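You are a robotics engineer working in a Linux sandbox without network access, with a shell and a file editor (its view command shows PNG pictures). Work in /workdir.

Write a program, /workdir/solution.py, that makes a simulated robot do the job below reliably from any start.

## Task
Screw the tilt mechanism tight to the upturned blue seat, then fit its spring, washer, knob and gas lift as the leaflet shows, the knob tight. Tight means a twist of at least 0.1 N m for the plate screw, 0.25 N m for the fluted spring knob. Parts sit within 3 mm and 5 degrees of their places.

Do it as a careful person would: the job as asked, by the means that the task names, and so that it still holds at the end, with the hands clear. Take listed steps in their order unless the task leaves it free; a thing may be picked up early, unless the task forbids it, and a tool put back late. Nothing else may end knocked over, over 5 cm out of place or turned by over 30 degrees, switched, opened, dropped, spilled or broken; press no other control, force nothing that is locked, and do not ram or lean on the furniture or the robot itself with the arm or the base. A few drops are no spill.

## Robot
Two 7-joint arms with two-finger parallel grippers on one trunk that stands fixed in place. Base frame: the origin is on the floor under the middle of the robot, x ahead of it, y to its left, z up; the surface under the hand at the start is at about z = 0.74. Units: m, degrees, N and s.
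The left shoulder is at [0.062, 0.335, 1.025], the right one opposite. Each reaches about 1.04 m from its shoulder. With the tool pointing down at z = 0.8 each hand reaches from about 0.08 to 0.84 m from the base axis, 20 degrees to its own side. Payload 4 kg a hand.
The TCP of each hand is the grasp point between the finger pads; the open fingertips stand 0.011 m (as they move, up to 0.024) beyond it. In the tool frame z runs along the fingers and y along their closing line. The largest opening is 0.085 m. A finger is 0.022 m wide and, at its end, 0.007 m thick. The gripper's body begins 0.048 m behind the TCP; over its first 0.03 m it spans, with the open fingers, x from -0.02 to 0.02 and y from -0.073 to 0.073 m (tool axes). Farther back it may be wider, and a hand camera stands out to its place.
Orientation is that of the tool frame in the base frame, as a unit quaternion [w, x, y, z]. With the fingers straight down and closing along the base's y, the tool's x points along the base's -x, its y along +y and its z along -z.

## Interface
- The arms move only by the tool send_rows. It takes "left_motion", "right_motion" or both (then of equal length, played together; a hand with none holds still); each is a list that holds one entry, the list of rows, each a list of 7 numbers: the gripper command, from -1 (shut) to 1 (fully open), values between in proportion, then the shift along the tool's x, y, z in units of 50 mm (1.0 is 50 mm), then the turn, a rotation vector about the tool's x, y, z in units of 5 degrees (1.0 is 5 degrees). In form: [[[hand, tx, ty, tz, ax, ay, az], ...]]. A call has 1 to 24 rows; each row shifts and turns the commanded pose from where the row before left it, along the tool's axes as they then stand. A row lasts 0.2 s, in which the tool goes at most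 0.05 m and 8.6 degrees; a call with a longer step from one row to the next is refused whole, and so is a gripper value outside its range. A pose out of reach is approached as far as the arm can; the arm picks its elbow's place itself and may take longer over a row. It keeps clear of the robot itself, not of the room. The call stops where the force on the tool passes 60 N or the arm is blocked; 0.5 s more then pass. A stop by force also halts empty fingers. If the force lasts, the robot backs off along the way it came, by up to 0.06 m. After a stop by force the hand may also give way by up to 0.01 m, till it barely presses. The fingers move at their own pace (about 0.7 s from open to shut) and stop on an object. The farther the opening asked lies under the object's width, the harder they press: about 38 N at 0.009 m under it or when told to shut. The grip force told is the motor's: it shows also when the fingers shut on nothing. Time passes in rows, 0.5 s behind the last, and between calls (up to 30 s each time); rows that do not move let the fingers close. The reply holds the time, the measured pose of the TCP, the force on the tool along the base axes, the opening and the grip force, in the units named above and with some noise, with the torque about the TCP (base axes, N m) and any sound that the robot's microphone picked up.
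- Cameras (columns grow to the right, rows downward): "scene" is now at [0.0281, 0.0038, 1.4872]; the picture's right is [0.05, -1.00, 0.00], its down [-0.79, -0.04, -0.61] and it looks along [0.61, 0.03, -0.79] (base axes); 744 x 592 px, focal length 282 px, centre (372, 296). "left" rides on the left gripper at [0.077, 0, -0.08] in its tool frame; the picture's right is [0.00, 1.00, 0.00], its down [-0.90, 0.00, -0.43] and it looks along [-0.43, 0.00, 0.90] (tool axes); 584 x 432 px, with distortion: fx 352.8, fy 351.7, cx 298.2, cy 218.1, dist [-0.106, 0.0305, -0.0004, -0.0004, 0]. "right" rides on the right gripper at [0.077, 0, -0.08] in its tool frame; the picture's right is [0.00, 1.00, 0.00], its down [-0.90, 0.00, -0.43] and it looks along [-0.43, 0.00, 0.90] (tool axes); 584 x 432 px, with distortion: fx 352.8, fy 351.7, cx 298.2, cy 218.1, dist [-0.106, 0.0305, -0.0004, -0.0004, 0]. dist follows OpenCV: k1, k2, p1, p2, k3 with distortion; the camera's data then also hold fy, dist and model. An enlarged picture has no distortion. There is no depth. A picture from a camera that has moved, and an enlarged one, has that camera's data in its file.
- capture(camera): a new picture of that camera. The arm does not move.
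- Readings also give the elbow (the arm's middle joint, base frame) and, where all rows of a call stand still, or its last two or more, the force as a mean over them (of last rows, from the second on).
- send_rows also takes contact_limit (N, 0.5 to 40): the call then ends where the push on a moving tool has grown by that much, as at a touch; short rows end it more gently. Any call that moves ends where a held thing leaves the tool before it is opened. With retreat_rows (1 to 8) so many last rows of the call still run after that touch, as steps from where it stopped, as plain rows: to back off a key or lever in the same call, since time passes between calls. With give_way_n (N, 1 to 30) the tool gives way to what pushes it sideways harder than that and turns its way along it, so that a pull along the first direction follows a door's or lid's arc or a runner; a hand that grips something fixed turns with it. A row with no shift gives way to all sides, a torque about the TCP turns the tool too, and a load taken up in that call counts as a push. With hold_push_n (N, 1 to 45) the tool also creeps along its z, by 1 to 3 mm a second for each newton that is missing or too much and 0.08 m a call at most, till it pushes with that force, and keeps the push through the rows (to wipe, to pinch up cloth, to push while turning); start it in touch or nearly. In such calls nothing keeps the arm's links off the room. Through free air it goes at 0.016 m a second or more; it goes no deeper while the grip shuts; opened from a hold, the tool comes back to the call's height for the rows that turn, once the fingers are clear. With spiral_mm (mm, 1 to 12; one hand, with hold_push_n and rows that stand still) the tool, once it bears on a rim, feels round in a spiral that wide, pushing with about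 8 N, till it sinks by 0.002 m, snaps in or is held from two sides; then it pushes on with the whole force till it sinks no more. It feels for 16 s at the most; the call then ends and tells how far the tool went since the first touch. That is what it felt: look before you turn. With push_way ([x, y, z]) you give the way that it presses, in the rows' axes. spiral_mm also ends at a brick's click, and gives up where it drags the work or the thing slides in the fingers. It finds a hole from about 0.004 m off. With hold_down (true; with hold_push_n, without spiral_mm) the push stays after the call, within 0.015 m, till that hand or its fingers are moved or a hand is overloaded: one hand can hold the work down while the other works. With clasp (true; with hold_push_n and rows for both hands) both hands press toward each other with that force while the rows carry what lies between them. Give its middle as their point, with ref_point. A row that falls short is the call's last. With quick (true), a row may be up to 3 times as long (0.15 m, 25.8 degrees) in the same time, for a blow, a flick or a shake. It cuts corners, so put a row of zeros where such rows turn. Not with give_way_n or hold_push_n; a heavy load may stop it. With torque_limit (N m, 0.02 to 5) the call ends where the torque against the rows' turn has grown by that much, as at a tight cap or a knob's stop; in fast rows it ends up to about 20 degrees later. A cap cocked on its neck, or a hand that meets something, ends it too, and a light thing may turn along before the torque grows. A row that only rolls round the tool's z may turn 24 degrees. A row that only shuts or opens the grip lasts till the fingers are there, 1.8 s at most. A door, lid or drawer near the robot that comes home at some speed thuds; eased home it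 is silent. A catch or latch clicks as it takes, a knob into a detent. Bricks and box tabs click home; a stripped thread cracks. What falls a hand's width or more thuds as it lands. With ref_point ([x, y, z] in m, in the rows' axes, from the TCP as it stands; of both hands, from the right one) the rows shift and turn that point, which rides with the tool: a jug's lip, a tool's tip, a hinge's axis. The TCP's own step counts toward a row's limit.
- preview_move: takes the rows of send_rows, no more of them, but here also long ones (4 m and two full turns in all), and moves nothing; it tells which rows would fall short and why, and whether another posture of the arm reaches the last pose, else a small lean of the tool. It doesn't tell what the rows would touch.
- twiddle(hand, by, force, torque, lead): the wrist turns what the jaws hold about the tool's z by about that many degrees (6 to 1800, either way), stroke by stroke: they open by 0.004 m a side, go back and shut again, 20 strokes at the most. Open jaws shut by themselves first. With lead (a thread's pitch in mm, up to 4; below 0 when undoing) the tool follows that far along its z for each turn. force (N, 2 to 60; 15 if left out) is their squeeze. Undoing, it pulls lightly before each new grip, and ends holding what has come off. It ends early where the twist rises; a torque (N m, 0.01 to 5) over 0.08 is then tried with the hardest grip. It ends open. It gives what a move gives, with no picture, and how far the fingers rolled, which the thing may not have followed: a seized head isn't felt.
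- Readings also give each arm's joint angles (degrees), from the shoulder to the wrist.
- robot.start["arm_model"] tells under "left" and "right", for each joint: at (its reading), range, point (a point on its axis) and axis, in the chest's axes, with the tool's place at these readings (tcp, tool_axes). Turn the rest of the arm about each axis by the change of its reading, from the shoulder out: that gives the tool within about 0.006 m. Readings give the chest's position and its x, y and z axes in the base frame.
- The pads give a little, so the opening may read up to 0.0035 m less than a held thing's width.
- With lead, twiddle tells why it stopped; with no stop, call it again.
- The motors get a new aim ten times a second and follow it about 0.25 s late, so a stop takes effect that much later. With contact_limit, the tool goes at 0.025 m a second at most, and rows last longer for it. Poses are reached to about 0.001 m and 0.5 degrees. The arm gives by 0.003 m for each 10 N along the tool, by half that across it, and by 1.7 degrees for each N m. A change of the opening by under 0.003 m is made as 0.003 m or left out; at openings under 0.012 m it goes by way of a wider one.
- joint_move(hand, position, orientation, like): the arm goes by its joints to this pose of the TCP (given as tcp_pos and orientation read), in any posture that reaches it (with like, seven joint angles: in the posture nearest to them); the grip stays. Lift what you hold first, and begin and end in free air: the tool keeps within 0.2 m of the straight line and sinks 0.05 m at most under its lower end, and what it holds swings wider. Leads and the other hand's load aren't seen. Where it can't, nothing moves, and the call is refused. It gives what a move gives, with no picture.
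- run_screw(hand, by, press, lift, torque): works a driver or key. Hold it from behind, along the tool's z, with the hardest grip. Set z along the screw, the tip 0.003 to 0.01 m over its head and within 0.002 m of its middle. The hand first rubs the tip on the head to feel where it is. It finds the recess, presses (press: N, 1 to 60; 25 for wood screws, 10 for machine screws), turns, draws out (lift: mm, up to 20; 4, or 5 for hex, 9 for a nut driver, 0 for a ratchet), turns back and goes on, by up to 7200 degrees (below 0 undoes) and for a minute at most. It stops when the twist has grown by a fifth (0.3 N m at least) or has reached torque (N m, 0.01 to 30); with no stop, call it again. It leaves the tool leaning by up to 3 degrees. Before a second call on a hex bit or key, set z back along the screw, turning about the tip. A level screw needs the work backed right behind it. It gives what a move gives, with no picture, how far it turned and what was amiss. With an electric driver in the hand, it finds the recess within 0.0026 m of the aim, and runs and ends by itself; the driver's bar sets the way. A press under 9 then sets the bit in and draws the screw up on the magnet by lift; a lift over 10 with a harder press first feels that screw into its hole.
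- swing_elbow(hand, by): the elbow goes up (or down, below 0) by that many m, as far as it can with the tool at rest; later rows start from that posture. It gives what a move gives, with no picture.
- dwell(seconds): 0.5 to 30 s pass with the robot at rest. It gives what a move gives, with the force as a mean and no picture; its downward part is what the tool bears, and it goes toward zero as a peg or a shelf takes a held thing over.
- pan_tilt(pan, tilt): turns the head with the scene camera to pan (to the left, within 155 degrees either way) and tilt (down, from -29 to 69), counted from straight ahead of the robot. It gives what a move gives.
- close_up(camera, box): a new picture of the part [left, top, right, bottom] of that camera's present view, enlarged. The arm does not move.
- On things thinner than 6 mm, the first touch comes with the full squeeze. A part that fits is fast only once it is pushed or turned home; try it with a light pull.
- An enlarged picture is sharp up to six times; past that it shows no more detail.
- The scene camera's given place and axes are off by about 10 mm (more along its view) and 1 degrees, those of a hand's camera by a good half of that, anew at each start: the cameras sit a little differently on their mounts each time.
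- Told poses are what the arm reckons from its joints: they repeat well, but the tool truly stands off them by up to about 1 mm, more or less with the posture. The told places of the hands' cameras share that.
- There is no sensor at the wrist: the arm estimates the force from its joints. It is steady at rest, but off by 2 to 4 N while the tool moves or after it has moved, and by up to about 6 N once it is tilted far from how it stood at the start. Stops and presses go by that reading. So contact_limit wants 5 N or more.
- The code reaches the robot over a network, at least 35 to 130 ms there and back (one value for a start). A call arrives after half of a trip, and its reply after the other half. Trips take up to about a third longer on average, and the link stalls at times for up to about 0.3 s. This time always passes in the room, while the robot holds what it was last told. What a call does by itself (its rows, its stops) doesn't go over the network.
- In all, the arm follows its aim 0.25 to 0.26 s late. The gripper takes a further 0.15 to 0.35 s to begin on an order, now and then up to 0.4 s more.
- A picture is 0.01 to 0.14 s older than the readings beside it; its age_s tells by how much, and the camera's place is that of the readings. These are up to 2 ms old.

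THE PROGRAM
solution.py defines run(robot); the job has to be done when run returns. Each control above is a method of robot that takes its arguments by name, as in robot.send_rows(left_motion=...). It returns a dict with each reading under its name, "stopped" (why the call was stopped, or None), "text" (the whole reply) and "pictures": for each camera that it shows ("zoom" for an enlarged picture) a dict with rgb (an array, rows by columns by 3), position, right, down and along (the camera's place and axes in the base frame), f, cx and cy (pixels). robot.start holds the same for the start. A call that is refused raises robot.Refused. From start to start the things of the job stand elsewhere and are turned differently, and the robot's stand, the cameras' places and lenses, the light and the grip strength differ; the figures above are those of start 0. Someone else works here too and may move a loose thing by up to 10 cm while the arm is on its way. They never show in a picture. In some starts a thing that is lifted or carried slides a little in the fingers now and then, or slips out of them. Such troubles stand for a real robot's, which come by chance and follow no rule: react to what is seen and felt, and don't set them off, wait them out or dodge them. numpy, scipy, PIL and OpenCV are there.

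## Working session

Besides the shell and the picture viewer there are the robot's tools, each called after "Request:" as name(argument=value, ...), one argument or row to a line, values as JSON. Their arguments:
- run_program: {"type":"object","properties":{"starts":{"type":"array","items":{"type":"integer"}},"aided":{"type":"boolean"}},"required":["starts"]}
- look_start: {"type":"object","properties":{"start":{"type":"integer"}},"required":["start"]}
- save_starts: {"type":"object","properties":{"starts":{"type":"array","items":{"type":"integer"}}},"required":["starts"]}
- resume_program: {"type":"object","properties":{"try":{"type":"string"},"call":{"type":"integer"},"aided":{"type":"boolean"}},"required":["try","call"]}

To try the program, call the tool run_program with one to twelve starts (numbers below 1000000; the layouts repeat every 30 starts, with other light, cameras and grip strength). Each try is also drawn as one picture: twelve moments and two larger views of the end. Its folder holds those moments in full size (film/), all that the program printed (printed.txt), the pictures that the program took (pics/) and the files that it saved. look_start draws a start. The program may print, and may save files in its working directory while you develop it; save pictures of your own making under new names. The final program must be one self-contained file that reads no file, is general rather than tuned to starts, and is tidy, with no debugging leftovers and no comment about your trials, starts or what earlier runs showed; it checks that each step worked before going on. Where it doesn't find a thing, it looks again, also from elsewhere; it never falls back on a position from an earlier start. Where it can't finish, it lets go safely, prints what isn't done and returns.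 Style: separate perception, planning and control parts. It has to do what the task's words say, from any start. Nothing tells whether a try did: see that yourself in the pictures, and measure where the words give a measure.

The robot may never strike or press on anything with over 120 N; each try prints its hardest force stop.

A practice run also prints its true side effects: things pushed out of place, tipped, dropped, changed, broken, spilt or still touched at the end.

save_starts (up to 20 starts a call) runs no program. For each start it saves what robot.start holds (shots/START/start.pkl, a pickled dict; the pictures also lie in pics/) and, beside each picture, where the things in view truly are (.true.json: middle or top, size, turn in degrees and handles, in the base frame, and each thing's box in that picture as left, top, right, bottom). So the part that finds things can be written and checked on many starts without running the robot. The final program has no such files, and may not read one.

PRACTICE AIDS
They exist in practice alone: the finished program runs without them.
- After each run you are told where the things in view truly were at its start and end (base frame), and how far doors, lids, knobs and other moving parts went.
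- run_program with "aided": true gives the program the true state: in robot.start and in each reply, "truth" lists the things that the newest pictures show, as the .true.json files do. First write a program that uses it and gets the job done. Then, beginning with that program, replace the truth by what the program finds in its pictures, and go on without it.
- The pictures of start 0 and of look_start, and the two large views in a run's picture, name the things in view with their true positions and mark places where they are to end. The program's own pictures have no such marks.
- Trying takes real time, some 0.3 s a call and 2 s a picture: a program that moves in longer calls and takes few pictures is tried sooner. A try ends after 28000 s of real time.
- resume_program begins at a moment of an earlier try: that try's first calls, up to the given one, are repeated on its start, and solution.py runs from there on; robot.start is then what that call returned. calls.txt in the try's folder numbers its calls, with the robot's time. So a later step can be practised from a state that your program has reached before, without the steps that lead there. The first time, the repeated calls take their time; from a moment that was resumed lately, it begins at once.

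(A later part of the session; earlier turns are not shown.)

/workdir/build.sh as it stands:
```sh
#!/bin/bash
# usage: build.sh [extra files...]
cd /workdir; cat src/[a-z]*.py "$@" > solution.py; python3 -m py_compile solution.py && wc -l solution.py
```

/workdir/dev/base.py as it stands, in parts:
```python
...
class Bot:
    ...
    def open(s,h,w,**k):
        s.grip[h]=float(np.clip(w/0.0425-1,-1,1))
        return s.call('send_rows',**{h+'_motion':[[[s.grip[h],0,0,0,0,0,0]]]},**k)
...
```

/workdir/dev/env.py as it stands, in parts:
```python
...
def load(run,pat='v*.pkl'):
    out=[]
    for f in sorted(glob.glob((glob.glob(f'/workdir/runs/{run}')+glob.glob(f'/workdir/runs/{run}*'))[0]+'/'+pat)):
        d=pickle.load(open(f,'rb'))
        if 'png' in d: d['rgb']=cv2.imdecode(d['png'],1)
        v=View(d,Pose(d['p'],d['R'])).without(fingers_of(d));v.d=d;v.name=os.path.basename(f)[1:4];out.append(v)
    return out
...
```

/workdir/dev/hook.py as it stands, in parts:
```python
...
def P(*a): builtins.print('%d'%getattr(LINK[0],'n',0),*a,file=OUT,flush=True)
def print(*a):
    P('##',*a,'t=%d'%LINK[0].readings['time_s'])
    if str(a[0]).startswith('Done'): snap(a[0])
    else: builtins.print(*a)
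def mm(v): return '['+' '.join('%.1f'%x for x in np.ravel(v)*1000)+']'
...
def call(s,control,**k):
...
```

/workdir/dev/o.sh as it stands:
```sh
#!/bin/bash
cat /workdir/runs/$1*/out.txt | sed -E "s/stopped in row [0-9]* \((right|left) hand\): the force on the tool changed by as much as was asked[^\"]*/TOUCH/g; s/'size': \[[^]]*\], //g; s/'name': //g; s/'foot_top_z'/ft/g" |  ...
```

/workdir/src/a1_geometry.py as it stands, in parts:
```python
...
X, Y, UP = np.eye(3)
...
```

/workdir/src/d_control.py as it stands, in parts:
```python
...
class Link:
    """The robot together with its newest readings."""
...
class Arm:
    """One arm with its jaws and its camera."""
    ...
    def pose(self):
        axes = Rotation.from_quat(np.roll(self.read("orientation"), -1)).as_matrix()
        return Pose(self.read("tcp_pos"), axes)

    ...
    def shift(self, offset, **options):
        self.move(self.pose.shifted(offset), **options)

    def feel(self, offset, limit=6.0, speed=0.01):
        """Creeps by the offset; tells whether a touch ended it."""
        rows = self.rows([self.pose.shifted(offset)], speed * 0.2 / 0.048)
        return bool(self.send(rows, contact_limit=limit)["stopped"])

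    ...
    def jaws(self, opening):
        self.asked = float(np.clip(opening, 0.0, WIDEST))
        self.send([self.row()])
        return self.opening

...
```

View /workdir/runs/031_start22/film.png

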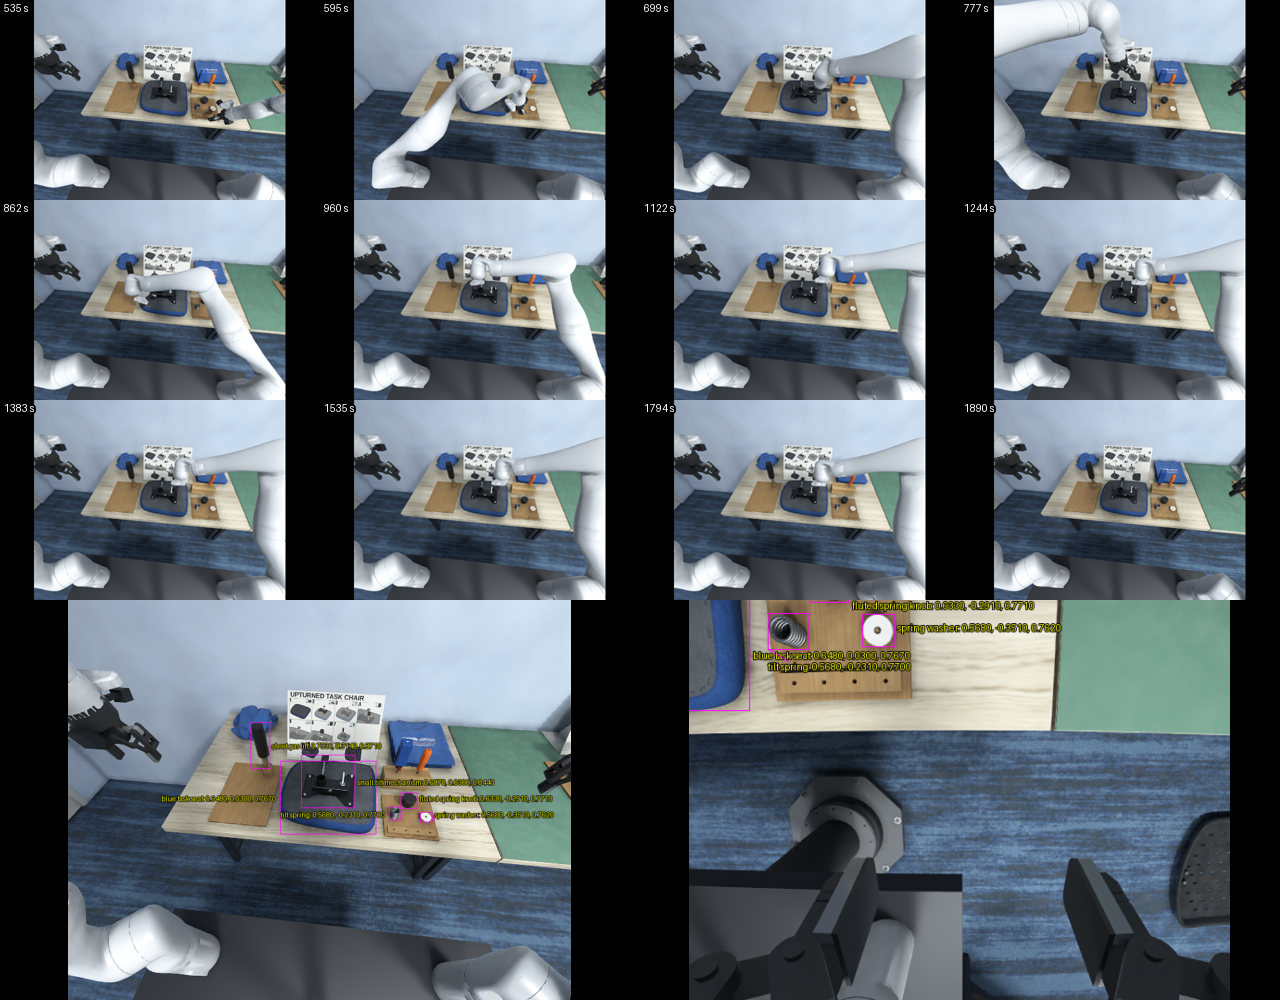

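```bash
cd /workdir && ls -la --time-style=full-iso runs/031_start22/{v001.pkl,v143.pkl,film.png,out.txt}; awk '$1>=400 && $1<=430' runs/031_start22/trace.txt | cut -c1-220; awk '$1>=320 && $1<=332' runs/031_start22/trace.txt | cut -c1-220
```

```text
-rw-r--r-- 1 agent agent 1327387 1970-01-01 00:00:00.000000000 +0000 runs/031_start22/film.png
-rw-r--r-- 1 agent agent    9370 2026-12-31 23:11:30.031100071 +0000 runs/031_start22/out.txt
-rw-r--r-- 1 agent agent  262556 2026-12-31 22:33:29.472487440 +0000 runs/031_start22/v001.pkl
-rw-r--r-- 1 agent agent  345470 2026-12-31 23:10:04.101145259 +0000 runs/031_start22/v143.pkl
400 741.6 send_rows l 2  [435.0 -104.1 1109.7] F [1.8, -0.5, -0.1] T [-0.14, 0.3, 0.04] op [10.8] 
401 747.6 joint_move l 0  [596.2 219.3 1109.6] F [2.9, 1.9, 1.0] T [-0.1, 0.45, -0.11] op [10.5] 
403 750.9 send_rows l 13  [691.1 -48.0 915.5] F [2.4, 4.1, 0.4] T [-0.36, 0.41, -0.34] op [10.5] 
404 752.1 send_rows l 3  [692.6 -46.9 874.0] F [2.1, 3.6, 1.8] T [-0.51, 0.6, -0.22] op [10.5] 
406 753.4 send_rows l 3  [712.4 -82.3 875.2] F [1.9, 4.7, 0.2] T [-0.54, 0.29, -0.23] op [10.5] 
411 755.1 send_rows l 3  [702.5 -64.8 844.8] F [2.4, 3.0, 0.8] T [-0.36, 0.45, -0.2] op [10.5] 
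412 756.0 send_rows l 2  [702.7 -64.7 835.3] F [1.8, 3.5, 0.2] T [-0.29, 0.32, -0.24] op [10.5] 
413 759.0 send_rows l 12 {'contact_limit': 5.0} [702.0 -65.5 825.7] F [2.3, 3.1, 2.6] T [-0.46, 0.53, -0.12] op [10.5] 
414 760.2 send_rows l 3 {'contact_limit': 5.0} [702.2 -65.5 823.7] F [1.9, 3.8, 6.4] T [-0.32, 0.45, -0.1] op [10.5] 
415 761.8 send_rows l 1  [702.0 -65.5 823.7] F [2.8, 3.4, 1.5] T [-0.39, 0.33, -0.18] op [21.6] 
416 763.2 send_rows l 4  [701.7 -65.2 854.9] F [1.7, 3.1, -1.0] T [-0.33, 0.09, -0.19] op [21.6] 
417 764.8 send_rows l 1  [703.6 -70.7 856.1] F [10.0, -5.2, -1.4] T [-0.19, 0.25, -0.13] op [82.8] 
419 766.4 send_rows l 3  [701.5 -65.5 915.0] F [2.0, 2.4, 0.2] T [-0.1, 0.36, -0.36] op [84.9] 
420 767.3 send_rows l 2  [703.6 -70.8 915.7] F [2.0, 3.2, 0.7] T [-0.42, 0.38, -0.2] op [84.9] 
421 769.9 send_rows l 10  [579.1 199.6 1109.3] F [3.1, 2.3, -0.3] T [-0.3, 0.4, -0.11] op [84.9] 
422 770.9 send_rows l 2  [579.4 198.2 1110.0] F [3.1, 2.0, 0.0] T [-0.11, 0.38, -0.02] op [84.9] 
423 777.3 joint_move l 0  [520.8 31.9 1110.1] F [0.6, 1.7, 0.0] T [-0.29, 0.23, -0.22] op [84.9] 
425 779.6 send_rows l 8  [661.8 -73.8 923.7] F [1.3, 1.2, 0.2] T [-0.26, 0.32, -0.09] op [84.9] 
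426 780.6 send_rows l 2  [661.3 -73.2 884.4] F [2.5, 0.7, 0.5] T [0.04, 0.4, -0.08] op [84.9] 
428 782.3 send_rows l 5  [706.5 4.2 884.2] F [1.8, -0.6, -0.3] T [0.1, 0.38, 0.03] op [84.9] 
320 646.3 send_rows r 1  [535.9 -319.7 810.5] F [0.8, -0.1, 0.2] T [0.2, 0.14, -0.25] op [21.3] 
321 647.3 send_rows r 2  [535.0 -319.3 799.7] F [0.7, 0.6, 0.6] T [0.12, 0.14, -0.1] op [21.3] 
322 648.3 send_rows r 2  [535.6 -319.3 787.7] F [-0.1, 0.3, 1.1] T [0.12, -0.07, -0.23] op [21.3] 
323 649.7 send_rows r 4 {'contact_limit': 9} [536.3 -319.7 775.1] F [0.3, -1.3, 0.1] T [0.3, -0.01, -0.2] op [21.3] 
324 651.0 send_rows r 1  [536.3 -319.7 775.2] F [0.3, -1.3, 0.1] T [0.3, -0.01, -0.2] op [10.5] 
325 652.2 send_rows r 3  [536.0 -319.9 795.4] F [-0.6, 0.5, -1.5] T [0.22, -0.12, -0.34] op [10.5] 
328 654.3 send_rows r 6  [536.1 -318.6 915.0] F [0.5, -0.3, -2.3] T [0.49, 0.04, -0.2] op [10.5] 
329 659.7 send_rows r 24  [640.9 -137.7 915.0] F [-0.6, 0.8, 0.1] T [0.04, -0.23, 0.05] op [10.5] 
330 662.3 send_rows r 13  [684.6 -61.1 915.8] F [-0.8, -1.3, -1.2] T [0.31, -0.2, 0.04] op [0.0] stopped in row 11 (right hand): the held
331 663.7 send_rows r 1  [684.6 -61.1 915.7] F [-0.8, -1.3, -1.2] T [0.3, -0.2, 0.03] op [20.7] 
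332 665.1 send_rows r 4  [684.3 -61.1 951.0] F [-1.2, 0.1, -0.1] T [0.21, -0.2, -0.04] op [20.7] 
```

```bash
cd /workdir && cat dev/env.py dev/fits.py dev/snap.py dev/sub.py; python3 - <<'E'
import pickle,glob
for f in sorted(glob.glob('runs/031_start22/v*.pkl'))[:60]:
    d=pickle.load(open(f,'rb'))
    T=d['truth'] or []
    s=[(t['name'][:5],t['centre'],t.get('turn_deg',t.get('yaw'))) for t in T if t['name'] in('blue task seat','small tilt mechanism')]
    print(f[-8:-4],d['n'],d['tag'],s)
print(T[0])
E
```

```text
import pickle,sys,glob,json,os,time
for _f in sorted(glob.glob('/workdir/src/[a-c]*.py')): exec(compile(open(_f).read(),_f,'exec'))
np.set_printoptions(precision=4,suppress=True,linewidth=170)
def toolpose(o,h,z=None):
    w,x,y,zz=o[h+'_orientation']; T=Pose(o[h+'_tcp_pos'],Rotation.from_quat([x,y,zz,w]).as_matrix())
    if z is not None: T=Pose(T.p,camera_pose(z).R@MOUNT.R.T)
    return T
def draw(view,outline=None,col=(255,0,0),im=None,gamma=0.6,r=1):
    if im is None: im=np.ascontiguousarray((255*(view.rgb/255.)**gamma).astype(np.uint8))
    if outline is not None:
        for u,v in view.project(np.atleast_2d(outline)[:,:3]):
            if abs(u)<5000 and abs(v)<5000: cv2.circle(im,(int(round(u*8)),int(round(v*8))),8*r,col,-1,cv2.LINE_AA,3)
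    return im
def show(ims,cols=3,w=584,name='s'):
    ims=[cv2.resize(i,(w,int(i.shape[0]*w/i.shape[1])),interpolation=cv2.INTER_AREA) for i in ims];h=max(i.shape[0] for i in ims)
    W=np.zeros((h*((len(ims)+cols-1)//cols),w*cols,3),np.uint8)
    for k,i in enumerate(ims): W[k//cols*h:k//cols*h+i.shape[0],k%cols*w:k%cols*w+w]=i if i.ndim==3 else i[...,None]
    cv2.imwrite(f'/workdir/pics/{name}.png',W[...,::-1])
def label(im,t): cv2.putText(im,str(t),(4,16),0,0.55,(255,255,0),2); return im
def load(run,pat='v*.pkl'):
    out=[]
    for f in sorted(glob.glob((glob.glob(f'/workdir/runs/{run}')+glob.glob(f'/workdir/runs/{run}*'))[0]+'/'+pat)):
        d=pickle.load(open(f,'rb'))
        if 'png' in d: d['rgb']=cv2.imdecode(d['png'],1)
        v=View(d,Pose(d['p'],d['R'])).without(fingers_of(d));v.d=d;v.name=os.path.basename(f)[1:4];out.append(v)
    return out
def sheet(V,cols=4,w=480,gamma=0.7): show([label(draw(v,gamma=gamma),v.name+' '+v.d['tag']) for v in V],cols,w)

def fingers_of(d):
    if d.get('mount') is None: return ()
    T=Pose(d['p'],d['R'])@Pose(*d['mount']).inverse();r=d['readings']
    side=min(('left','right'),key=lambda h:norm(T.p-r[h+'_tcp_pos']))
    d['tool']=T;d['side']=side;d['opening']=r[side+'_opening']
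    return moved(joined(*finger_shapes(r[side+'_opening'])),T)
def truth_of(run): return pickle.load(open(f'/workdir/runs/{run}/truth.pkl','rb'))
# usage: fits.py RUN v1 v2 ... : shows the views with last fitted outlines
exec(open('/workdir/dev/env.py').read())
run=sys.argv[1];ids=[];cols=3;w=584;raw=False
for a in sys.argv[2:]:
    if a.startswith('c'): cols=int(a[1:])
    elif a.startswith('w'): w=int(a[1:])
    elif a=='raw': raw=True
    elif '-' in a: ids+=list(range(int(a.split('-')[0]),int(a.split('-')[1])+1))
    else: ids.append(int(a))
d=(glob.glob(f'/workdir/runs/{run}')+glob.glob(f'/workdir/runs/{run}*'))[0]
F=pickle.load(open(d+'/fits.pkl','rb')) if os.path.exists(d+'/fits.pkl') else []
ims=[]
for i in ids:
    v=load(run,'v%03d.pkl'%i)[0];im=draw(v)
    if not raw:
        for f in [f for f in F if f[0]==i][-1:]: draw(v,f[1],im=im,r=2 if w<500 else 1)
    ims.append(label(im,'%d %s'%(i,v.d['tag'])))
show(ims,min(cols,len(ims)),w)
exec(open('/workdir/dev/env.py').read())
def from_snap(f):
    import glob
    d=pickle.load(open(glob.glob('/workdir/runs/'+f)[0],'rb'));K={k.name:k for k in globals().values() if isinstance(k,Kind)};w=World()
    for n,p,R,a,b,c in d['things']: t=w.add(K[n],Pose(p,R));t.sure,t.fitted,t.tries=a,b,c
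    w.fixtures=d['fixtures'];return w,d
ST=pickle.load(open('/workdir/shots/0/start.pkl','rb'))
CH=Pose(ST['chest position'],np.array(ST['chest axes']).T)
RE={s:Reach(Kinematics(ST['arm_model'][s],CH)) for s in('left','right')}
def sub(f,a,b,n=1):
    f='/workdir/'+f
    s=open(f).read(); assert s.count(a)>=1,(f,a); open(f,'w').write(s.replace(a,b) if n==0 else s.replace(a,b,n))
def between(f,a,b,new):
    f='/workdir/'+f;s=open(f).read();i=s.index(a);j=s.index(b,i) if b else len(s);open(f,'w').write(s[:i]+new+s[j:])
v001 231 r pick [('blue ', [0.648, 0.034, 0.767], -90.0), ('small', [0.688, 0.033, 0.844], -90.0)]
v002 244 r glimpse [('blue ', [0.648, 0.034, 0.767], -90.0), ('small', [0.688, 0.033, 0.844], -90.0)]
v003 246 r glimpse [('blue ', [0.648, 0.034, 0.767], -90.0), ('small', [0.688, 0.033, 0.844], -90.0)]
v004 247 r check_load [('blue ', [0.648, 0.034, 0.767], -90.0), ('small', [0.688, 0.033, 0.844], -90.0)]
v005 263 r screw_height [('blue ', [0.648, 0.034, 0.767], -90.0), ('small', [0.688, 0.033, 0.844], -90.0)]
v006 265 r screw_height [('blue ', [0.648, 0.034, 0.767], -90.0), ('small', [0.688, 0.033, 0.844], -90.0)]
v007 274 l pick [('blue ', [0.648, 0.034, 0.767], -90.0), ('small', [0.688, 0.033, 0.844], -90.0)]
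v008 288 l glimpse [('blue ', [0.648, 0.034, 0.767], -90.0), ('small', [0.688, 0.033, 0.844], -90.0)]
v009 290 l glimpse [('blue ', [0.648, 0.034, 0.767], -90.0), ('small', [0.688, 0.033, 0.844], -90.0)]
v010 291 l check_load [('blue ', [0.648, 0.034, 0.767], -90.0), ('small', [0.688, 0.033, 0.844], -90.0)]
v011 308 l screw_height [('blue ', [0.649, 0.034, 0.767], -90.0), ('small', [0.688, 0.033, 0.844], -90.0)]
v012 310 l screw_height [('blue ', [0.649, 0.034, 0.767], -90.0), ('small', [0.688, 0.033, 0.844], -90.0)]
v013 319 r pick [('blue ', [0.649, 0.034, 0.767], -90.0), ('small', [0.688, 0.033, 0.844], -90.0)]
v014 338 r examine [('blue ', [0.649, 0.034, 0.767], -90.0), ('small', [0.688, 0.033, 0.844], -90.0)]
v015 340 r examine [('blue ', [0.649, 0.034, 0.767], -90.0), ('small', [0.688, 0.033, 0.844], -90.0)]
v016 342 r examine [('blue ', [0.649, 0.034, 0.767], -90.0), ('small', [0.688, 0.033, 0.844], -90.0)]
v017 346 r search [('blue ', [0.649, 0.034, 0.767], -90.0), ('small', [0.688, 0.033, 0.844], -90.0)]
v018 347 r search [('blue ', [0.649, 0.034, 0.767], -90.0), ('small', [0.688, 0.033, 0.844], -90.0)]
v019 348 r search [('blue ', [0.649, 0.034, 0.767], -90.0), ('small', [0.688, 0.033, 0.844], -90.0)]
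v020 349 r search [('blue ', [0.649, 0.034, 0.767], -90.0), ('small', [0.688, 0.033, 0.844], -90.0)]
v021 353 r examine [('blue ', [0.649, 0.034, 0.767], -90.0), ('small', [0.688, 0.033, 0.844], -90.0)]
v022 355 r examine [('blue ', [0.649, 0.034, 0.767], -90.0), ('small', [0.688, 0.033, 0.844], -90.0)]
v023 357 r examine [('blue ', [0.649, 0.034, 0.767], -90.0), ('small', [0.688, 0.033, 0.844], -90.0)]
v024 365 r examine [('blue ', [0.649, 0.034, 0.767], -90.0), ('small', [0.688, 0.033, 0.844], -90.0)]
v025 367 r examine [('blue ', [0.649, 0.034, 0.767], -90.0), ('small', [0.688, 0.033, 0.844], -90.0)]
v026 369 r examine [('blue ', [0.649, 0.034, 0.767], -90.0), ('small', [0.688, 0.033, 0.844], -90.0)]
v027 375 r examine [('blue ', [0.649, 0.034, 0.767], -90.0), ('small', [0.688, 0.033, 0.844], -90.0)]
v028 377 r examine [('blue ', [0.649, 0.034, 0.767], -90.0), ('small', [0.688, 0.033, 0.844], -90.0)]
v029 379 r examine [('blue ', [0.649, 0.034, 0.767], -90.0), ('small', [0.688, 0.033, 0.844], -90.0)]
v030 389 l pick [('blue ', [0.649, 0.034, 0.767], -90.0), ('small', [0.688, 0.033, 0.844], -90.0)]
v031 405 l glimpse [('blue ', [0.649, 0.034, 0.767], -90.0), ('small', [0.688, 0.033, 0.844], -90.0)]
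v032 407 l glimpse [('blue ', [0.649, 0.034, 0.767], -90.0), ('small', [0.688, 0.033, 0.844], -90.0)]
v033 408 l check_load [('blue ', [0.649, 0.034, 0.767], -90.0), ('small', [0.688, 0.033, 0.844], -90.0)]
v034 427 l screw_height [('blue ', [0.646, 0.036, 0.767], -91.0), ('small', [0.685, 0.037, 0.844], -91.0)]
v035 429 l screw_height [('blue ', [0.646, 0.036, 0.767], -91.0), ('small', [0.685, 0.037, 0.844], -91.0)]
v036 439 r pick [('blue ', [0.646, 0.036, 0.767], -91.0), ('small', [0.685, 0.037, 0.844], -91.0)]
v037 463 r examine [('blue ', [0.646, 0.036, 0.767], -91.0), ('small', [0.685, 0.037, 0.844], -91.0)]
v038 465 r examine [('blue ', [0.646, 0.036, 0.767], -91.0), ('small', [0.685, 0.037, 0.844], -91.0)]
v039 467 r examine [('blue ', [0.646, 0.036, 0.767], -91.0), ('small', [0.685, 0.037, 0.844], -91.0)]
v040 474 r pick [('blue ', [0.646, 0.036, 0.767], -91.0), ('small', [0.685, 0.037, 0.844], -91.0)]
v041 490 r glimpse [('blue ', [0.646, 0.036, 0.767], -91.0), ('small', [0.685, 0.037, 0.844], -91.0)]
v042 492 r glimpse [('blue ', [0.646, 0.036, 0.767], -91.0), ('small', [0.685, 0.037, 0.844], -91.0)]
v043 493 r check_load [('blue ', [0.646, 0.036, 0.767], -91.0), ('small', [0.685, 0.037, 0.844], -91.0)]
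v044 509 r glimpse [('blue ', [0.648, 0.03, 0.767], -92.0), ('small', [0.687, 0.029, 0.844], -92.0)]
v045 511 r glimpse [('blue ', [0.648, 0.03, 0.767], -92.0), ('small', [0.687, 0.029, 0.844], -92.0)]
v046 512 r check_load [('blue ', [0.648, 0.03, 0.767], -92.0), ('small', [0.687, 0.029, 0.844], -92.0)]
v047 538 l screw_height [('blue ', [0.648, 0.03, 0.767], -92.0), ('small', [0.687, 0.029, 0.844], -92.0)]
v048 540 l screw_height [('blue ', [0.648, 0.03, 0.767], -92.0), ('small', [0.687, 0.029, 0.844], -92.0)]
v049 550 r locate [('blue ', [0.648, 0.03, 0.767], -92.0), ('small', [0.687, 0.029, 0.844], -92.0)]
v050 552 r locate [('blue ', [0.648, 0.03, 0.767], -92.0), ('small', [0.687, 0.029, 0.844], -92.0)]
v051 557 r take_standing [('blue ', [0.648, 0.03, 0.767], -92.0), ('small', [0.687, 0.029, 0.844], -92.0)]
v052 571 r glimpse [('blue ', [0.648, 0.03, 0.767], -92.0), ('small', [0.687, 0.029, 0.844], -92.0)]
v053 573 r glimpse [('blue ', [0.648, 0.03, 0.767], -92.0), ('small', [0.687, 0.029, 0.844], -92.0)]
v054 574 r check_load [('blue ', [0.648, 0.03, 0.767], -92.0), ('small', [0.687, 0.029, 0.844], -92.0)]
v055 594 r glimpse [('blue ', [0.648, 0.03, 0.767], -92.0), ('small', [0.687, 0.029, 0.844], -92.0)]
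v056 596 r glimpse [('blue ', [0.648, 0.03, 0.767], -92.0), ('small', [0.687, 0.029, 0.844], -92.0)]
v057 597 r check_load [('blue ', [0.648, 0.03, 0.767], -92.0), ('small', [0.687, 0.029, 0.844], -92.0)]
v058 615 r glimpse [('blue ', [0.647, 0.03, 0.767], -92.0), ('small', [0.687, 0.029, 0.844], -92.0)]
v059 617 r glimpse [('blue ', [0.647, 0.03, 0.767], -92.0), ('small', [0.687, 0.029, 0.844], -92.0)]
v060 618 r check_load [('blue ', [0.647, 0.03, 0.767], -92.0), ('small', [0.687, 0.029, 0.844], -92.0)]
{'name': 'blue task seat', 'centre': [0.647, 0.03, 0.767], 'size': [0.383, 0.348, 0.055], 'yaw': -92.0, 'tilt': 0, 'foot_top_z': [0.74, 0.795]}
```

```bash
cd /workdir && python3 - <<'E'
import pickle,glob,os
t0=None
for f in sorted(glob.glob('runs/031_start22/v*.pkl'))[:66:3]:
    d=pickle.load(open(f,'rb'));m=os.path.getmtime(f)
    if t0 is None: t0=m;r0=d['readings']['time_s']
    print(f[-8:-4],d['n'],d['tag'],'real %.0f robot %.0f'%(m-t0,d['readings']['time_s']-r0))
import time
for d in sorted(glob.glob('runs/022_*')):
    fs=sorted(glob.glob(d+'/v*.pkl'));ms=[os.path.getmtime(f) for f in fs]
    print(d,len(fs),time.strftime('%T',time.gmtime(min(ms))),time.strftime('%T',time.gmtime(max(ms))), pickle.load(open(fs[-1],'rb'))['readings']['time_s'])
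E
nproc; free -g
```

```text
v001 231 r pick real 0 robot 0
v004 247 r check_load real 20 robot 15
v007 274 l pick real 59 robot 49
v010 291 l check_load real 83 robot 68
v013 319 r pick real 116 robot 101
v016 342 r examine real 148 robot 135
v019 348 r search real 155 robot 140
v022 355 r examine real 159 robot 143
v025 367 r examine real 172 robot 157
v028 377 r examine real 183 robot 167
v031 405 l glimpse real 229 robot 209
v034 427 l screw_height real 262 robot 237
v037 463 r examine real 306 robot 282
v040 474 r pick real 317 robot 294
v043 493 r check_load real 346 robot 316
v046 512 r check_load real 371 robot 332
v049 550 r locate real 430 robot 383
v052 571 r glimpse real 457 robot 405
v055 594 r glimpse real 518 robot 433
v058 615 r glimpse real 579 robot 461
v061 637 r glimpse real 638 robot 490
v064 659 r glimpse real 687 robot 515
runs/022_start0 30 18:54:49 18:56:12 110.5
runs/022_start13 30 18:54:13 18:55:41 109.3
runs/022_start19 30 18:54:50 18:56:12 111.9
runs/022_start20 30 18:54:14 18:55:41 107.6
runs/022_start23 30 18:54:14 18:55:44 114.8
runs/022_start25 30 18:54:09 18:55:35 102.7
runs/022_start28 30 18:53:38 18:55:24 118.0
runs/022_start3 30 18:53:37 18:55:20 113.4
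runs/022_start7 30 18:53:38 18:55:19 114.4
runs/022_start9 30 18:53:37 18:55:19 112.3
2
               total        used        free      shared  buff/cache   available
Mem:               3           0           3           0           0           3
Swap:              0           0           0
```

```bash
cd /workdir && awk '$1>=492 && $1<=506' runs/031_start22/trace.txt | cut -c1-200;  awk '$1>=574 && $1<=612' runs/031_start22/trace.txt | cut -c1-200; python3 dev/fits.py 031 41-46 52 53 55 56 57 54 c4 w440
```

```text
496 861.3 send_rows r 2  [580.8 129.3 843.1] F [-1.0, -0.1, -0.7] T [0.08, -0.12, 0.14] op [10.5] 
497 862.3 send_rows r 2  [581.3 129.4 845.0] F [0.3, -1.1, -0.7] T [0.22, 0.06, 0.1] op [10.5] 
498 863.2 send_rows r 2  [581.4 128.8 834.0] F [0.5, -1.4, 0.7] T [0.35, -0.03, 0.21] op [10.5] 
499 864.2 send_rows r 2  [581.2 130.0 835.2] F [-0.6, 0.0, -0.2] T [0.15, -0.13, 0.18] op [10.5] 
500 865.2 send_rows r 2  [581.4 128.9 834.3] F [-0.5, 1.6, 0.7] T [-0.09, 0.03, 0.14] op [10.5] 
501 868.2 send_rows r 12 {'contact_limit': 5.0} [580.5 128.9 825.7] F [-0.6, -0.4, 1.1] T [0.19, 0.0, 0.16] op [10.5] 
502 869.5 send_rows r 3 {'contact_limit': 5.0} [581.3 127.9 826.4] F [-1.7, -6.6, 5.6] T [0.52, 0.14, 0.26] op [10.5] stopped in row 3 (right hand): the force
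503 871.0 send_rows r 7 {'contact_limit': 6.0} [582.9 128.8 829.9] F [1.7, -0.4, 6.5] T [-0.04, -0.05, 0.04] op [10.8] stopped in row 4 (right hand): the force
504 872.2 send_rows r 3  [580.7 128.8 838.6] F [0.2, 0.2, 0.0] T [0.16, 0.01, -0.07] op [10.8] 
505 873.2 send_rows r 2  [583.5 129.3 844.5] F [0.6, -0.5, -0.5] T [0.14, 0.05, 0.21] op [10.8] 
576 951.5 send_rows r 2  [695.8 113.8 955.3] F [-1.1, -0.7, -3.2] T [0.16, -0.15, 0.03] op [44.1] 
577 952.5 send_rows r 2  [696.1 113.7 955.5] F [-1.2, -1.0, -2.7] T [0.09, 0.05, 0.11] op [44.1] 
578 953.5 send_rows r 2  [695.0 112.9 946.3] F [-0.6, -0.1, -3.2] T [0.06, -0.15, 0.01] op [44.1] 
579 954.5 send_rows r 2  [696.2 114.0 946.4] F [-0.7, -0.1, -3.4] T [0.11, -0.09, 0.06] op [44.1] 
580 955.5 send_rows r 2  [695.7 113.2 946.7] F [-1.5, 0.6, -2.6] T [0.09, -0.08, -0.01] op [44.1] 
581 957.5 send_rows r 12 {'contact_limit': 5} [696.0 113.5 941.5] F [-0.6, 0.2, -1.8] T [0.16, -0.08, 0.04] op [43.2] stopped in row 7 (right hand): the force
582 960.1 send_rows r 10 {'hold_push_n': 10} [695.7 113.7 940.2] F [-2.2, -0.9, 6.1] T [-0.01, 0.1, 0.03] op [42.9] 
583 962.6 send_rows r 10 {'hold_push_n': 10} [695.6 113.8 938.3] F [-2.2, -1.1, 6.5] T [-0.02, 0.13, 0.03] op [42.9] 
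584 965.2 send_rows r 10 {'hold_push_n': 10} [696.2 113.2 936.8] F [-1.0, -2.0, 6.8] T [0.15, 0.29, 0.64] op [42.9] 
585 967.8 send_rows r 10 {'hold_push_n': 10} [695.7 114.0 936.7] F [-1.7, -2.3, 6.3] T [0.18, 0.05, 0.36] op [42.9] 
586 969.2 send_rows r 3  [696.3 113.0 936.6] F [3.1, 1.9, -15.6] T [0.59, -0.53, 0.28] op [42.9] 
587 970.4 send_rows r 3  [695.9 114.3 974.0] F [-1.0, -0.4, -3.1] T [0.28, -0.23, -0.08] op [42.9] 
588 971.5 send_rows r 3  [695.5 113.4 958.1] F [0.6, 0.2, -2.5] T [0.09, 0.19, -0.03] op [42.9] 
591 972.7 send_rows r 2  [694.8 114.2 978.0] F [-1.3, -0.7, -2.8] T [0.26, -0.27, -0.06] op [42.9] 
592 975.8 send_rows r 12  [570.6 -34.6 978.3] F [-1.0, 0.2, -4.0] T [0.13, -0.28, -0.08] op [42.9] 
593 976.7 send_rows r 2  [571.1 -35.4 958.5] F [-0.5, -0.7, -4.4] T [0.1, -0.11, 0.02] op [42.9] 
595 978.0 send_rows r 3  [570.9 -74.8 959.6] F [-1.0, -0.3, -3.9] T [0.13, -0.09, 0.17] op [42.9] 
599 979.5 send_rows r 2  [570.2 -55.3 955.8] F [-0.5, -1.7, -4.2] T [0.4, -0.1, 0.2] op [42.9] 
600 980.5 send_rows r 2  [570.7 -54.0 946.5] F [-1.1, 0.0, -3.2] T [0.1, -0.07, 0.15] op [42.9] 
601 981.5 send_rows r 2  [569.9 -55.5 946.6] F [-0.7, 0.1, -3.2] T [0.13, -0.01, 0.09] op [42.9] 
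602 982.5 send_rows r 2  [569.8 -54.3 945.6] F [-1.3, 0.0, -2.9] T [0.21, -0.08, 0.14] op [42.9] 
603 984.1 send_rows r 12 {'contact_limit': 5} [570.6 -54.5 944.7] F [-1.4, -0.1, -3.5] T [0.17, -0.28, 0.05] op [42.9] stopped in row 5 (right hand): the force
604 986.7 send_rows r 10 {'hold_push_n': 10} [571.8 -55.6 935.7] F [1.2, -1.3, 2.1] T [-0.11, -0.51, -0.01] op [42.0] 
605 989.3 send_rows r 10 {'hold_push_n': 10} [571.4 -54.4 935.8] F [0.5, -2.1, 5.2] T [0.0, -0.22, 0.06] op [42.0] 
606 991.9 send_rows r 10 {'hold_push_n': 10} [571.5 -54.0 935.6] F [0.4, -2.4, 8.0] T [0.13, -0.18, 0.12] op [42.0] 
607 994.4 send_rows r 10 {'hold_push_n': 10} [571.2 -53.8 935.6] F [0.6, -2.2, 7.8] T [-0.03, -0.15, 0.15] op [42.0] 
608 997.0 send_rows r 10 {'hold_push_n': 10} [571.6 -53.6 935.6] F [0.7, -2.4, 8.2] T [-0.02, -0.26, 0.0] op [42.0] 
609 999.6 send_rows r 10 {'hold_push_n': 10} [571.5 -54.4 935.6] F [2.0, -1.7, 5.9] T [-0.16, -0.35, 0.01] op [42.0] 
610 1002.2 send_rows r 10 {'hold_push_n': 10} [571.6 -54.1 935.6] F [0.6, -1.4, 7.6] T [-0.12, -0.31, -0.08] op [42.0] 
611 1003.3 send_rows r 3  [570.7 -54.4 951.0] F [-0.9, -0.2, -3.1] T [0.18, -0.12, 0.06] op [42.0] 
```

View /workdir/pics/s.png

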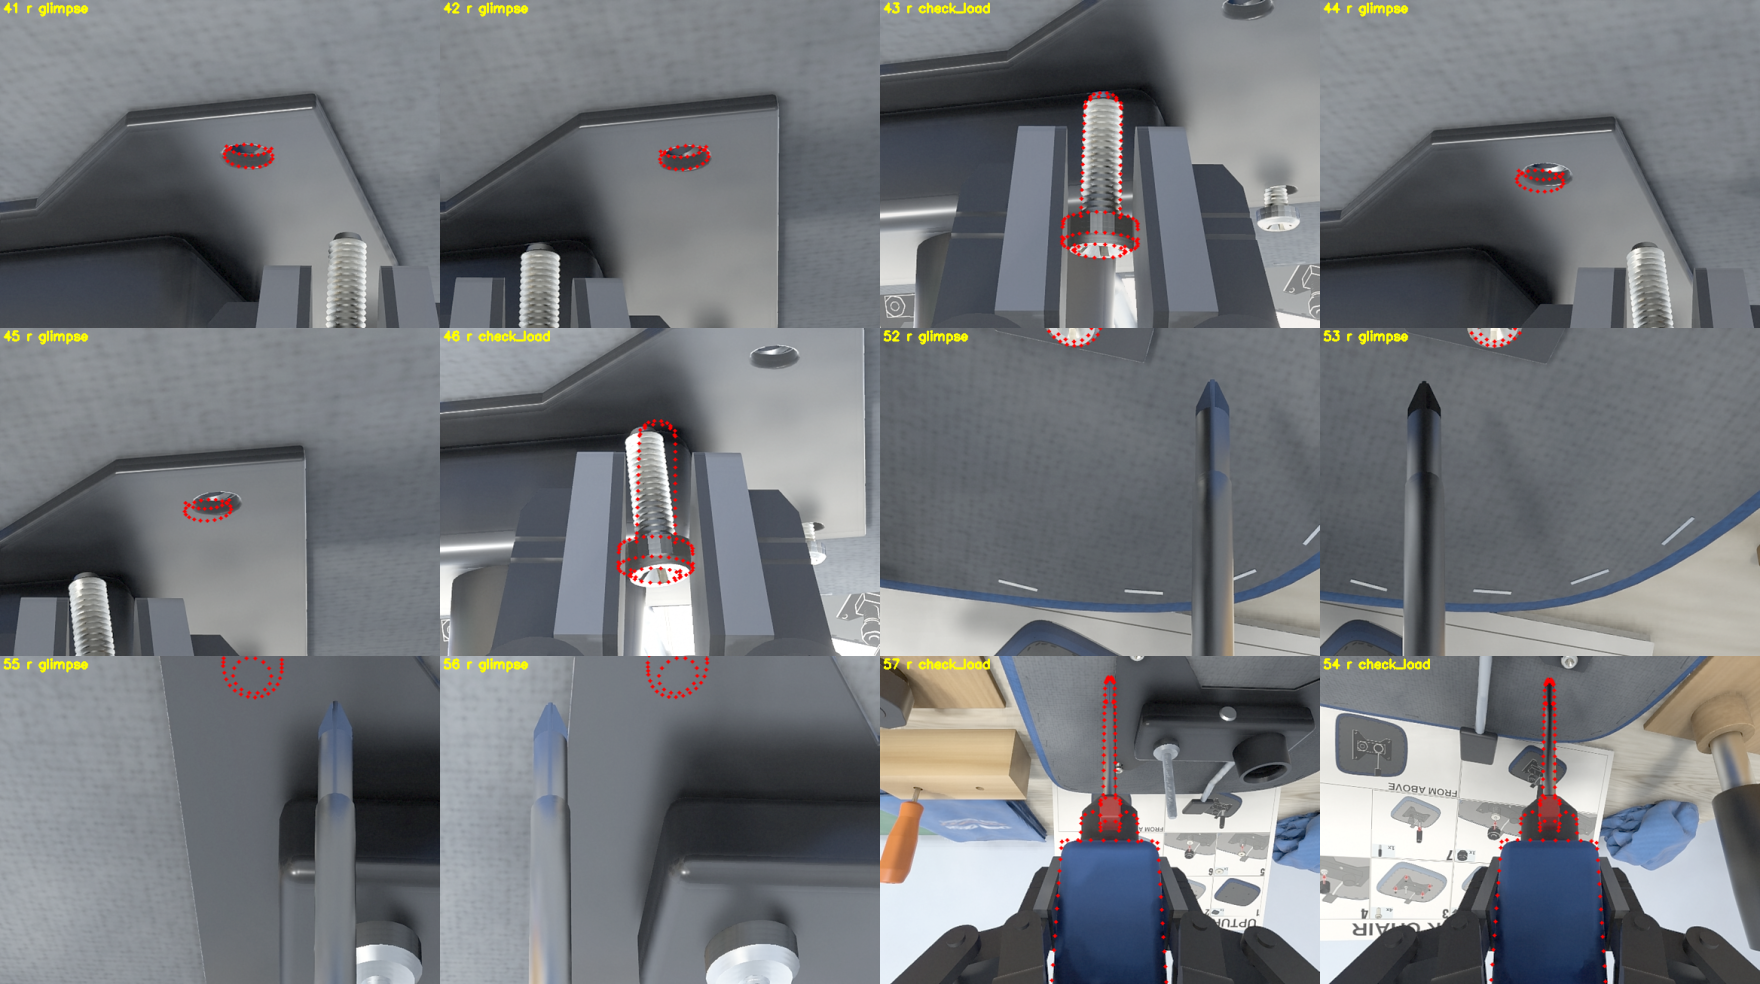

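```bash
cd /workdir && cat dev/x1.py | head -30; sed -n '495,504p' runs/031_start22/calls.txt | cut -c1-200; wc -l runs/031_start22/calls.txt
cat > dev/x2.py <<'E'
def run(robot):
    link=Link(robot);LINK[0]=link
    import pickle
    ST=pickle.load(open('/workdir/shots/22/start.pkl','rb'))
    arm=Arm(link,'right',ST['arm_model']['right']);arm.asked=0.0
    def st(tag):
        link.call('close_up',camera='right',box=[0,0,584,432])
        P(tag,mm(arm.pose.p),arm.force,[(t['name'][:5],t['centre'],t['yaw'],t['tilt']) for t in link.truth if t['name'] in('blue task seat','small tilt mechanism') or t['name']=='plate screw' and abs(t['centre'][0]-.6)<.012])
    st('start')
    for k in range(8):
        r=arm.feel(-0.0012*UP,5,0.004);st('step %s'%r)
        if r: break
    arm.jaws(0.021);st('open')
    arm.shift(0.03*UP,pace=0.3);st('up')
E
./build.sh dev/hook.py dev/x2.py
```

```text
def experiment(j):
    hole=HOLES[3];m=j.mechanism.pose
    j.reaches={'right':j.reaches['right']}
    w,plan=j.fetch(SCREW,Pose(m(hole-.004*UP)),.022);a=w.arm
    mouth=hole+.003*UP
    hover=plan.leave.shifted((m(mouth)[2]+.014-(plan.leave@w.held).p[2])*UP)
    views=w.glimpse(m(mouth),.005,hover,[plan.leave])
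    pose,q=find_near(views,lambda e:hole_edges(e,hole),m,[5,5,.3],.8);c=pose(mouth);w.check_load()
    w.travel(w.tool_for(c+.012*UP))
    def tap(d,speed=.004):
        a.shift(max(c[2]+.002-w.foot[2],0)*UP,pace=.2)
        a.move(w.tool_for(c+d+.002*UP),pace=.25,within=.2*MM);f0=w.foot
        s=a.feel(-.010*UP,5,speed);P('tap',mm(d),'start',mm(f0-c),'end',mm(w.foot-c),s,'F',a.force)
        return w.foot[2]-c[2]
    for ax in (X,Y):
        for sg in (1,-1):
            bad=0
            for d in np.arange(0 if sg>0 else .3,3.1,.3):
                z=tap(sg*d*MM*ax);bad+=z>-.0015
                if bad>=2: break
        a.shift(max(c[2]+.012-w.foot[2],0)*UP,pace=.2);w.check_load();P(true('tilt mechanism'))
    for d in ([1.5,0,0],[0,-1.8,0]):
        a.move(w.tool_for(c+np.array(d)*MM+.002*UP),pace=.25,within=.2*MM);a.feel(-.004*UP,5,.004)
        o=a.press(6,1,spiral_mm=4);P('spiral',d,mm(w.foot-c),o['stopped'],extra(o))
        a.shift(max(c[2]+.012-w.foot[2],0)*UP,pace=.2);w.check_load();P(true('tilt mechanism'))
    views=w.glimpse(m(mouth),.005,hover,[plan.leave]);pose,q=find_near(views,lambda e:hole_edges(e,hole),m,[5,5,.3],.8)
Job.steps=lambda j:(steps(j),[('x',lambda:experiment(j))])[1]
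Job.stand_clear=lambda j:None
495 860.3 s preview_move
496 861.3 s send_rows
497 862.3 s send_rows
498 863.2 s send_rows
499 864.2 s send_rows
500 865.2 s send_rows
501 868.2 s send_rows
502 869.5 s send_rows
503 871.0 s send_rows
504 872.2 s send_rows
1267 runs/031_start22/calls.txt
2292 solution.py
```

Request:
resume_program(
  try="031_start22",
  call=501,
  aided=true,
)

```text
start 22: the program ran to its end; ended at 877 s after 19 calls; force stops 0; side effects: none; picture: runs/032_start22/film.png
truly, at the start (base frame, m): blue task seat middle [0.648, 0.034, 0.767], turned -90.0 degrees; small tilt mechanism middle [0.608, 0.367, 0.798], turned -90.0 degrees; tilt spring middle [0.568, -0.231, 0.77], turned -90.0 degrees; spring washer middle [0.568, -0.351, 0.762], turned -90.0 degrees; short gas lift middle [0.753, 0.314, 0.871], turned -90.0 degrees; plate screw middle [0.503, -0.225, 0.761], turned -90.0 degrees; plate screw middle [0.542, -0.3, 0.753], turned 132.0 degrees; plate screw middle [0.647, -0.405, 0.744], turned 25.0 degrees; plate screw middle [0.503, -0.357, 0.761], turned -90.0 degrees; fluted spring knob middle [0.633, -0.291, 0.771], turned -90.0 degrees; electric cross screwdriver middle [0.756, -0.248, 0.899], turned -90.0 degrees; knob board middle [0.578, -0.291, 0.753], turned -90.0 degrees; cross screwdriver middle [0.757, -0.334, 0.841], turned -90.0 degrees; way bar (green end pushed in: it drives in; red: o middle [0.752, -0.248, 0.848], slid to 0.005 (shut -0.005, open 0.005); electric cross screwdriver shaft middle [0.757, -0.248, 0.795], turned to -0.1 degrees (shut 0.0, open 360.0); tool block middle [0.757, -0.291, 0.775], turned -90.0 degrees
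truly, at the end (base frame, m): blue task seat middle [0.647, 0.035, 0.767], turned -91.0 degrees; small tilt mechanism middle [0.686, 0.036, 0.844], turned -91.0 degrees; tilt spring middle [0.568, -0.231, 0.77], turned -90.0 degrees; short gas lift middle [0.753, 0.314, 0.871], turned -90.0 degrees; plate screw middle [0.698, 0.121, 0.795], turned -74.0 degrees; plate screw middle [0.595, 0.125, 0.807], turned 3.0 degrees; fluted spring knob middle [0.633, -0.291, 0.771], turned -90.0 degrees; mechanism board middle [0.638, 0.369, 0.764], turned -90.0 degrees; seat leaflet middle [0.953, 0.035, 0.873], turned -90.0 degrees; way bar (green end pushed in: it drives in; red: o middle [0.752, -0.248, 0.848], slid to 0.005 (shut -0.005, open 0.005); electric cross screwdriver middle [0.756, -0.248, 0.899], turned -90.0 degrees; electric cross screwdriver shaft middle [0.757, -0.248, 0.795], turned to -0.1 degrees (shut 0.0, open 360.0); knob board middle [0.578, -0.291, 0.753], turned -90.0 degrees
truly, parts that move: way bar (green end pushed in: it drives in; red: o slides from -5 (shut) to 5 (open) mm: 5 at the start, 5 to 5 on the way, 5 at the end; electric cross screwdriver shaft turns from 0 (shut) to 360 (open) degrees: -0.1 at the start, -0.1 to -0.1 on the way, -0.1 at the end
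```

```bash
cd /workdir && dev/o.sh 032 300; cat runs/032*/trace.txt | cut -c1-200
```

```text
1 start [578.0 130.5 830.8] [-1.  -0.8  0.9] [('blue ', [0.647, 0.035, 0.767], -91.0, 0), ('small', [0.686, 0.036, 0.844], -91.0, 0), ('plate', [0.594, 0.126, 0.81], 3.0, 2)]
3 step False [578.1 130.6 830.8] [-1.  -0.7  2.5] [('blue ', [0.647, 0.035, 0.767], -91.0, 0), ('small', [0.686, 0.036, 0.844], -91.0, 0), ('plate', [0.594, 0.126, 0.81], 3.0, 2)]
5 step False [578.0 130.6 830.8] [ 0.4 -0.5  3.6] [('blue ', [0.647, 0.035, 0.767], -91.0, 0), ('small', [0.686, 0.036, 0.844], -91.0, 0), ('plate', [0.594, 0.126, 0.81], 3.0, 1)]
7 step False [578.0 130.6 830.8] [-1.5 -1.5  5.4] [('blue ', [0.647, 0.035, 0.767], -91.0, 0), ('small', [0.686, 0.036, 0.844], -91.0, 0), ('plate', [0.594, 0.126, 0.81], 3.0, 1)]
9 step False [578.0 130.8 830.7] [-2.4 -2.2  7.9] [('blue ', [0.647, 0.035, 0.767], -91.0, 0), ('small', [0.686, 0.036, 0.844], -91.0, 0), ('plate', [0.594, 0.126, 0.81], 3.0, 1)]
11 step False [578.1 130.8 830.7] [-2.2 -1.1  8.8] [('blue ', [0.647, 0.035, 0.767], -91.0, 0), ('small', [0.686, 0.036, 0.844], -91.0, 0), ('plate', [0.594, 0.126, 0.81], 3.0, 1)]
13 step False [578.1 130.8 830.7] [-2.7 -1.5 10.2] [('blue ', [0.647, 0.035, 0.767], -91.0, 0), ('small', [0.686, 0.036, 0.844], -91.0, 0), ('plate', [0.594, 0.126, 0.81], 3.0, 1)]
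15 step True [578.8 129.7 827.4] [1.6 0.3 0.8] [('blue ', [0.647, 0.035, 0.767], -91.0, 0), ('small', [0.686, 0.036, 0.844], -91.0, 0), ('plate', [0.595, 0.125, 0.807], 3.0, 2)]
17 open [577.7 130.5 827.5] [ 0.1 -0.7  0.4] [('blue ', [0.647, 0.035, 0.767], -91.0, 0), ('small', [0.686, 0.036, 0.844], -91.0, 0), ('plate', [0.595, 0.125, 0.807], 3.0, 1)]
19 up [578.1 129.7 857.8] [-0.3  0.5 -0.1] [('blue ', [0.647, 0.035, 0.767], -91.0, 0), ('small', [0.686, 0.036, 0.844], -91.0, 0), ('plate', [0.595, 0.125, 0.807], 3.0, 0)]
2 867.6 send_rows r 2 {'contact_limit': 5} [578.1 130.6 830.8] F [-1.0, -0.7, 2.5] T [0.22, -0.21, 0.15] op [10.5] 
4 868.7 send_rows r 2 {'contact_limit': 5} [578.0 130.6 830.8] F [0.4, -0.5, 3.6] T [0.18, -0.24, 0.18] op [10.5] 
6 869.8 send_rows r 2 {'contact_limit': 5} [578.0 130.6 830.8] F [-1.5, -1.5, 5.4] T [0.15, -0.2, 0.16] op [10.5] 
8 870.8 send_rows r 2 {'contact_limit': 5} [578.0 130.8 830.7] F [-2.4, -2.2, 7.9] T [0.1, -0.21, 0.14] op [10.5] 
10 871.9 send_rows r 2 {'contact_limit': 5} [578.1 130.8 830.7] F [-2.2, -1.1, 8.8] T [0.13, -0.24, 0.16] op [10.5] 
12 872.9 send_rows r 2 {'contact_limit': 5} [578.1 130.8 830.7] F [-2.7, -1.5, 10.2] T [0.12, -0.24, 0.15] op [10.5] 
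14 874.1 send_rows r 2 {'contact_limit': 5} [578.8 129.7 827.4] F [1.6, 0.3, 0.8] T [0.23, -0.19, 0.29] op [10.5] stopped in row 2 (right hand): the force
16 875.5 send_rows r 1  [577.7 130.5 827.5] F [0.1, -0.7, 0.4] T [0.25, -0.05, 0.14] op [21.3] 
18 877.0 send_rows r 4  [578.1 129.7 857.8] F [-0.3, 0.5, -0.1] T [0.04, -0.05, 0.04] op [21.3] 
```

```bash
cd /workdir && python3 dev/fits.py 031 5 6 11 12 34 35 47 48 c4 w470
```

```text
(no output)
```

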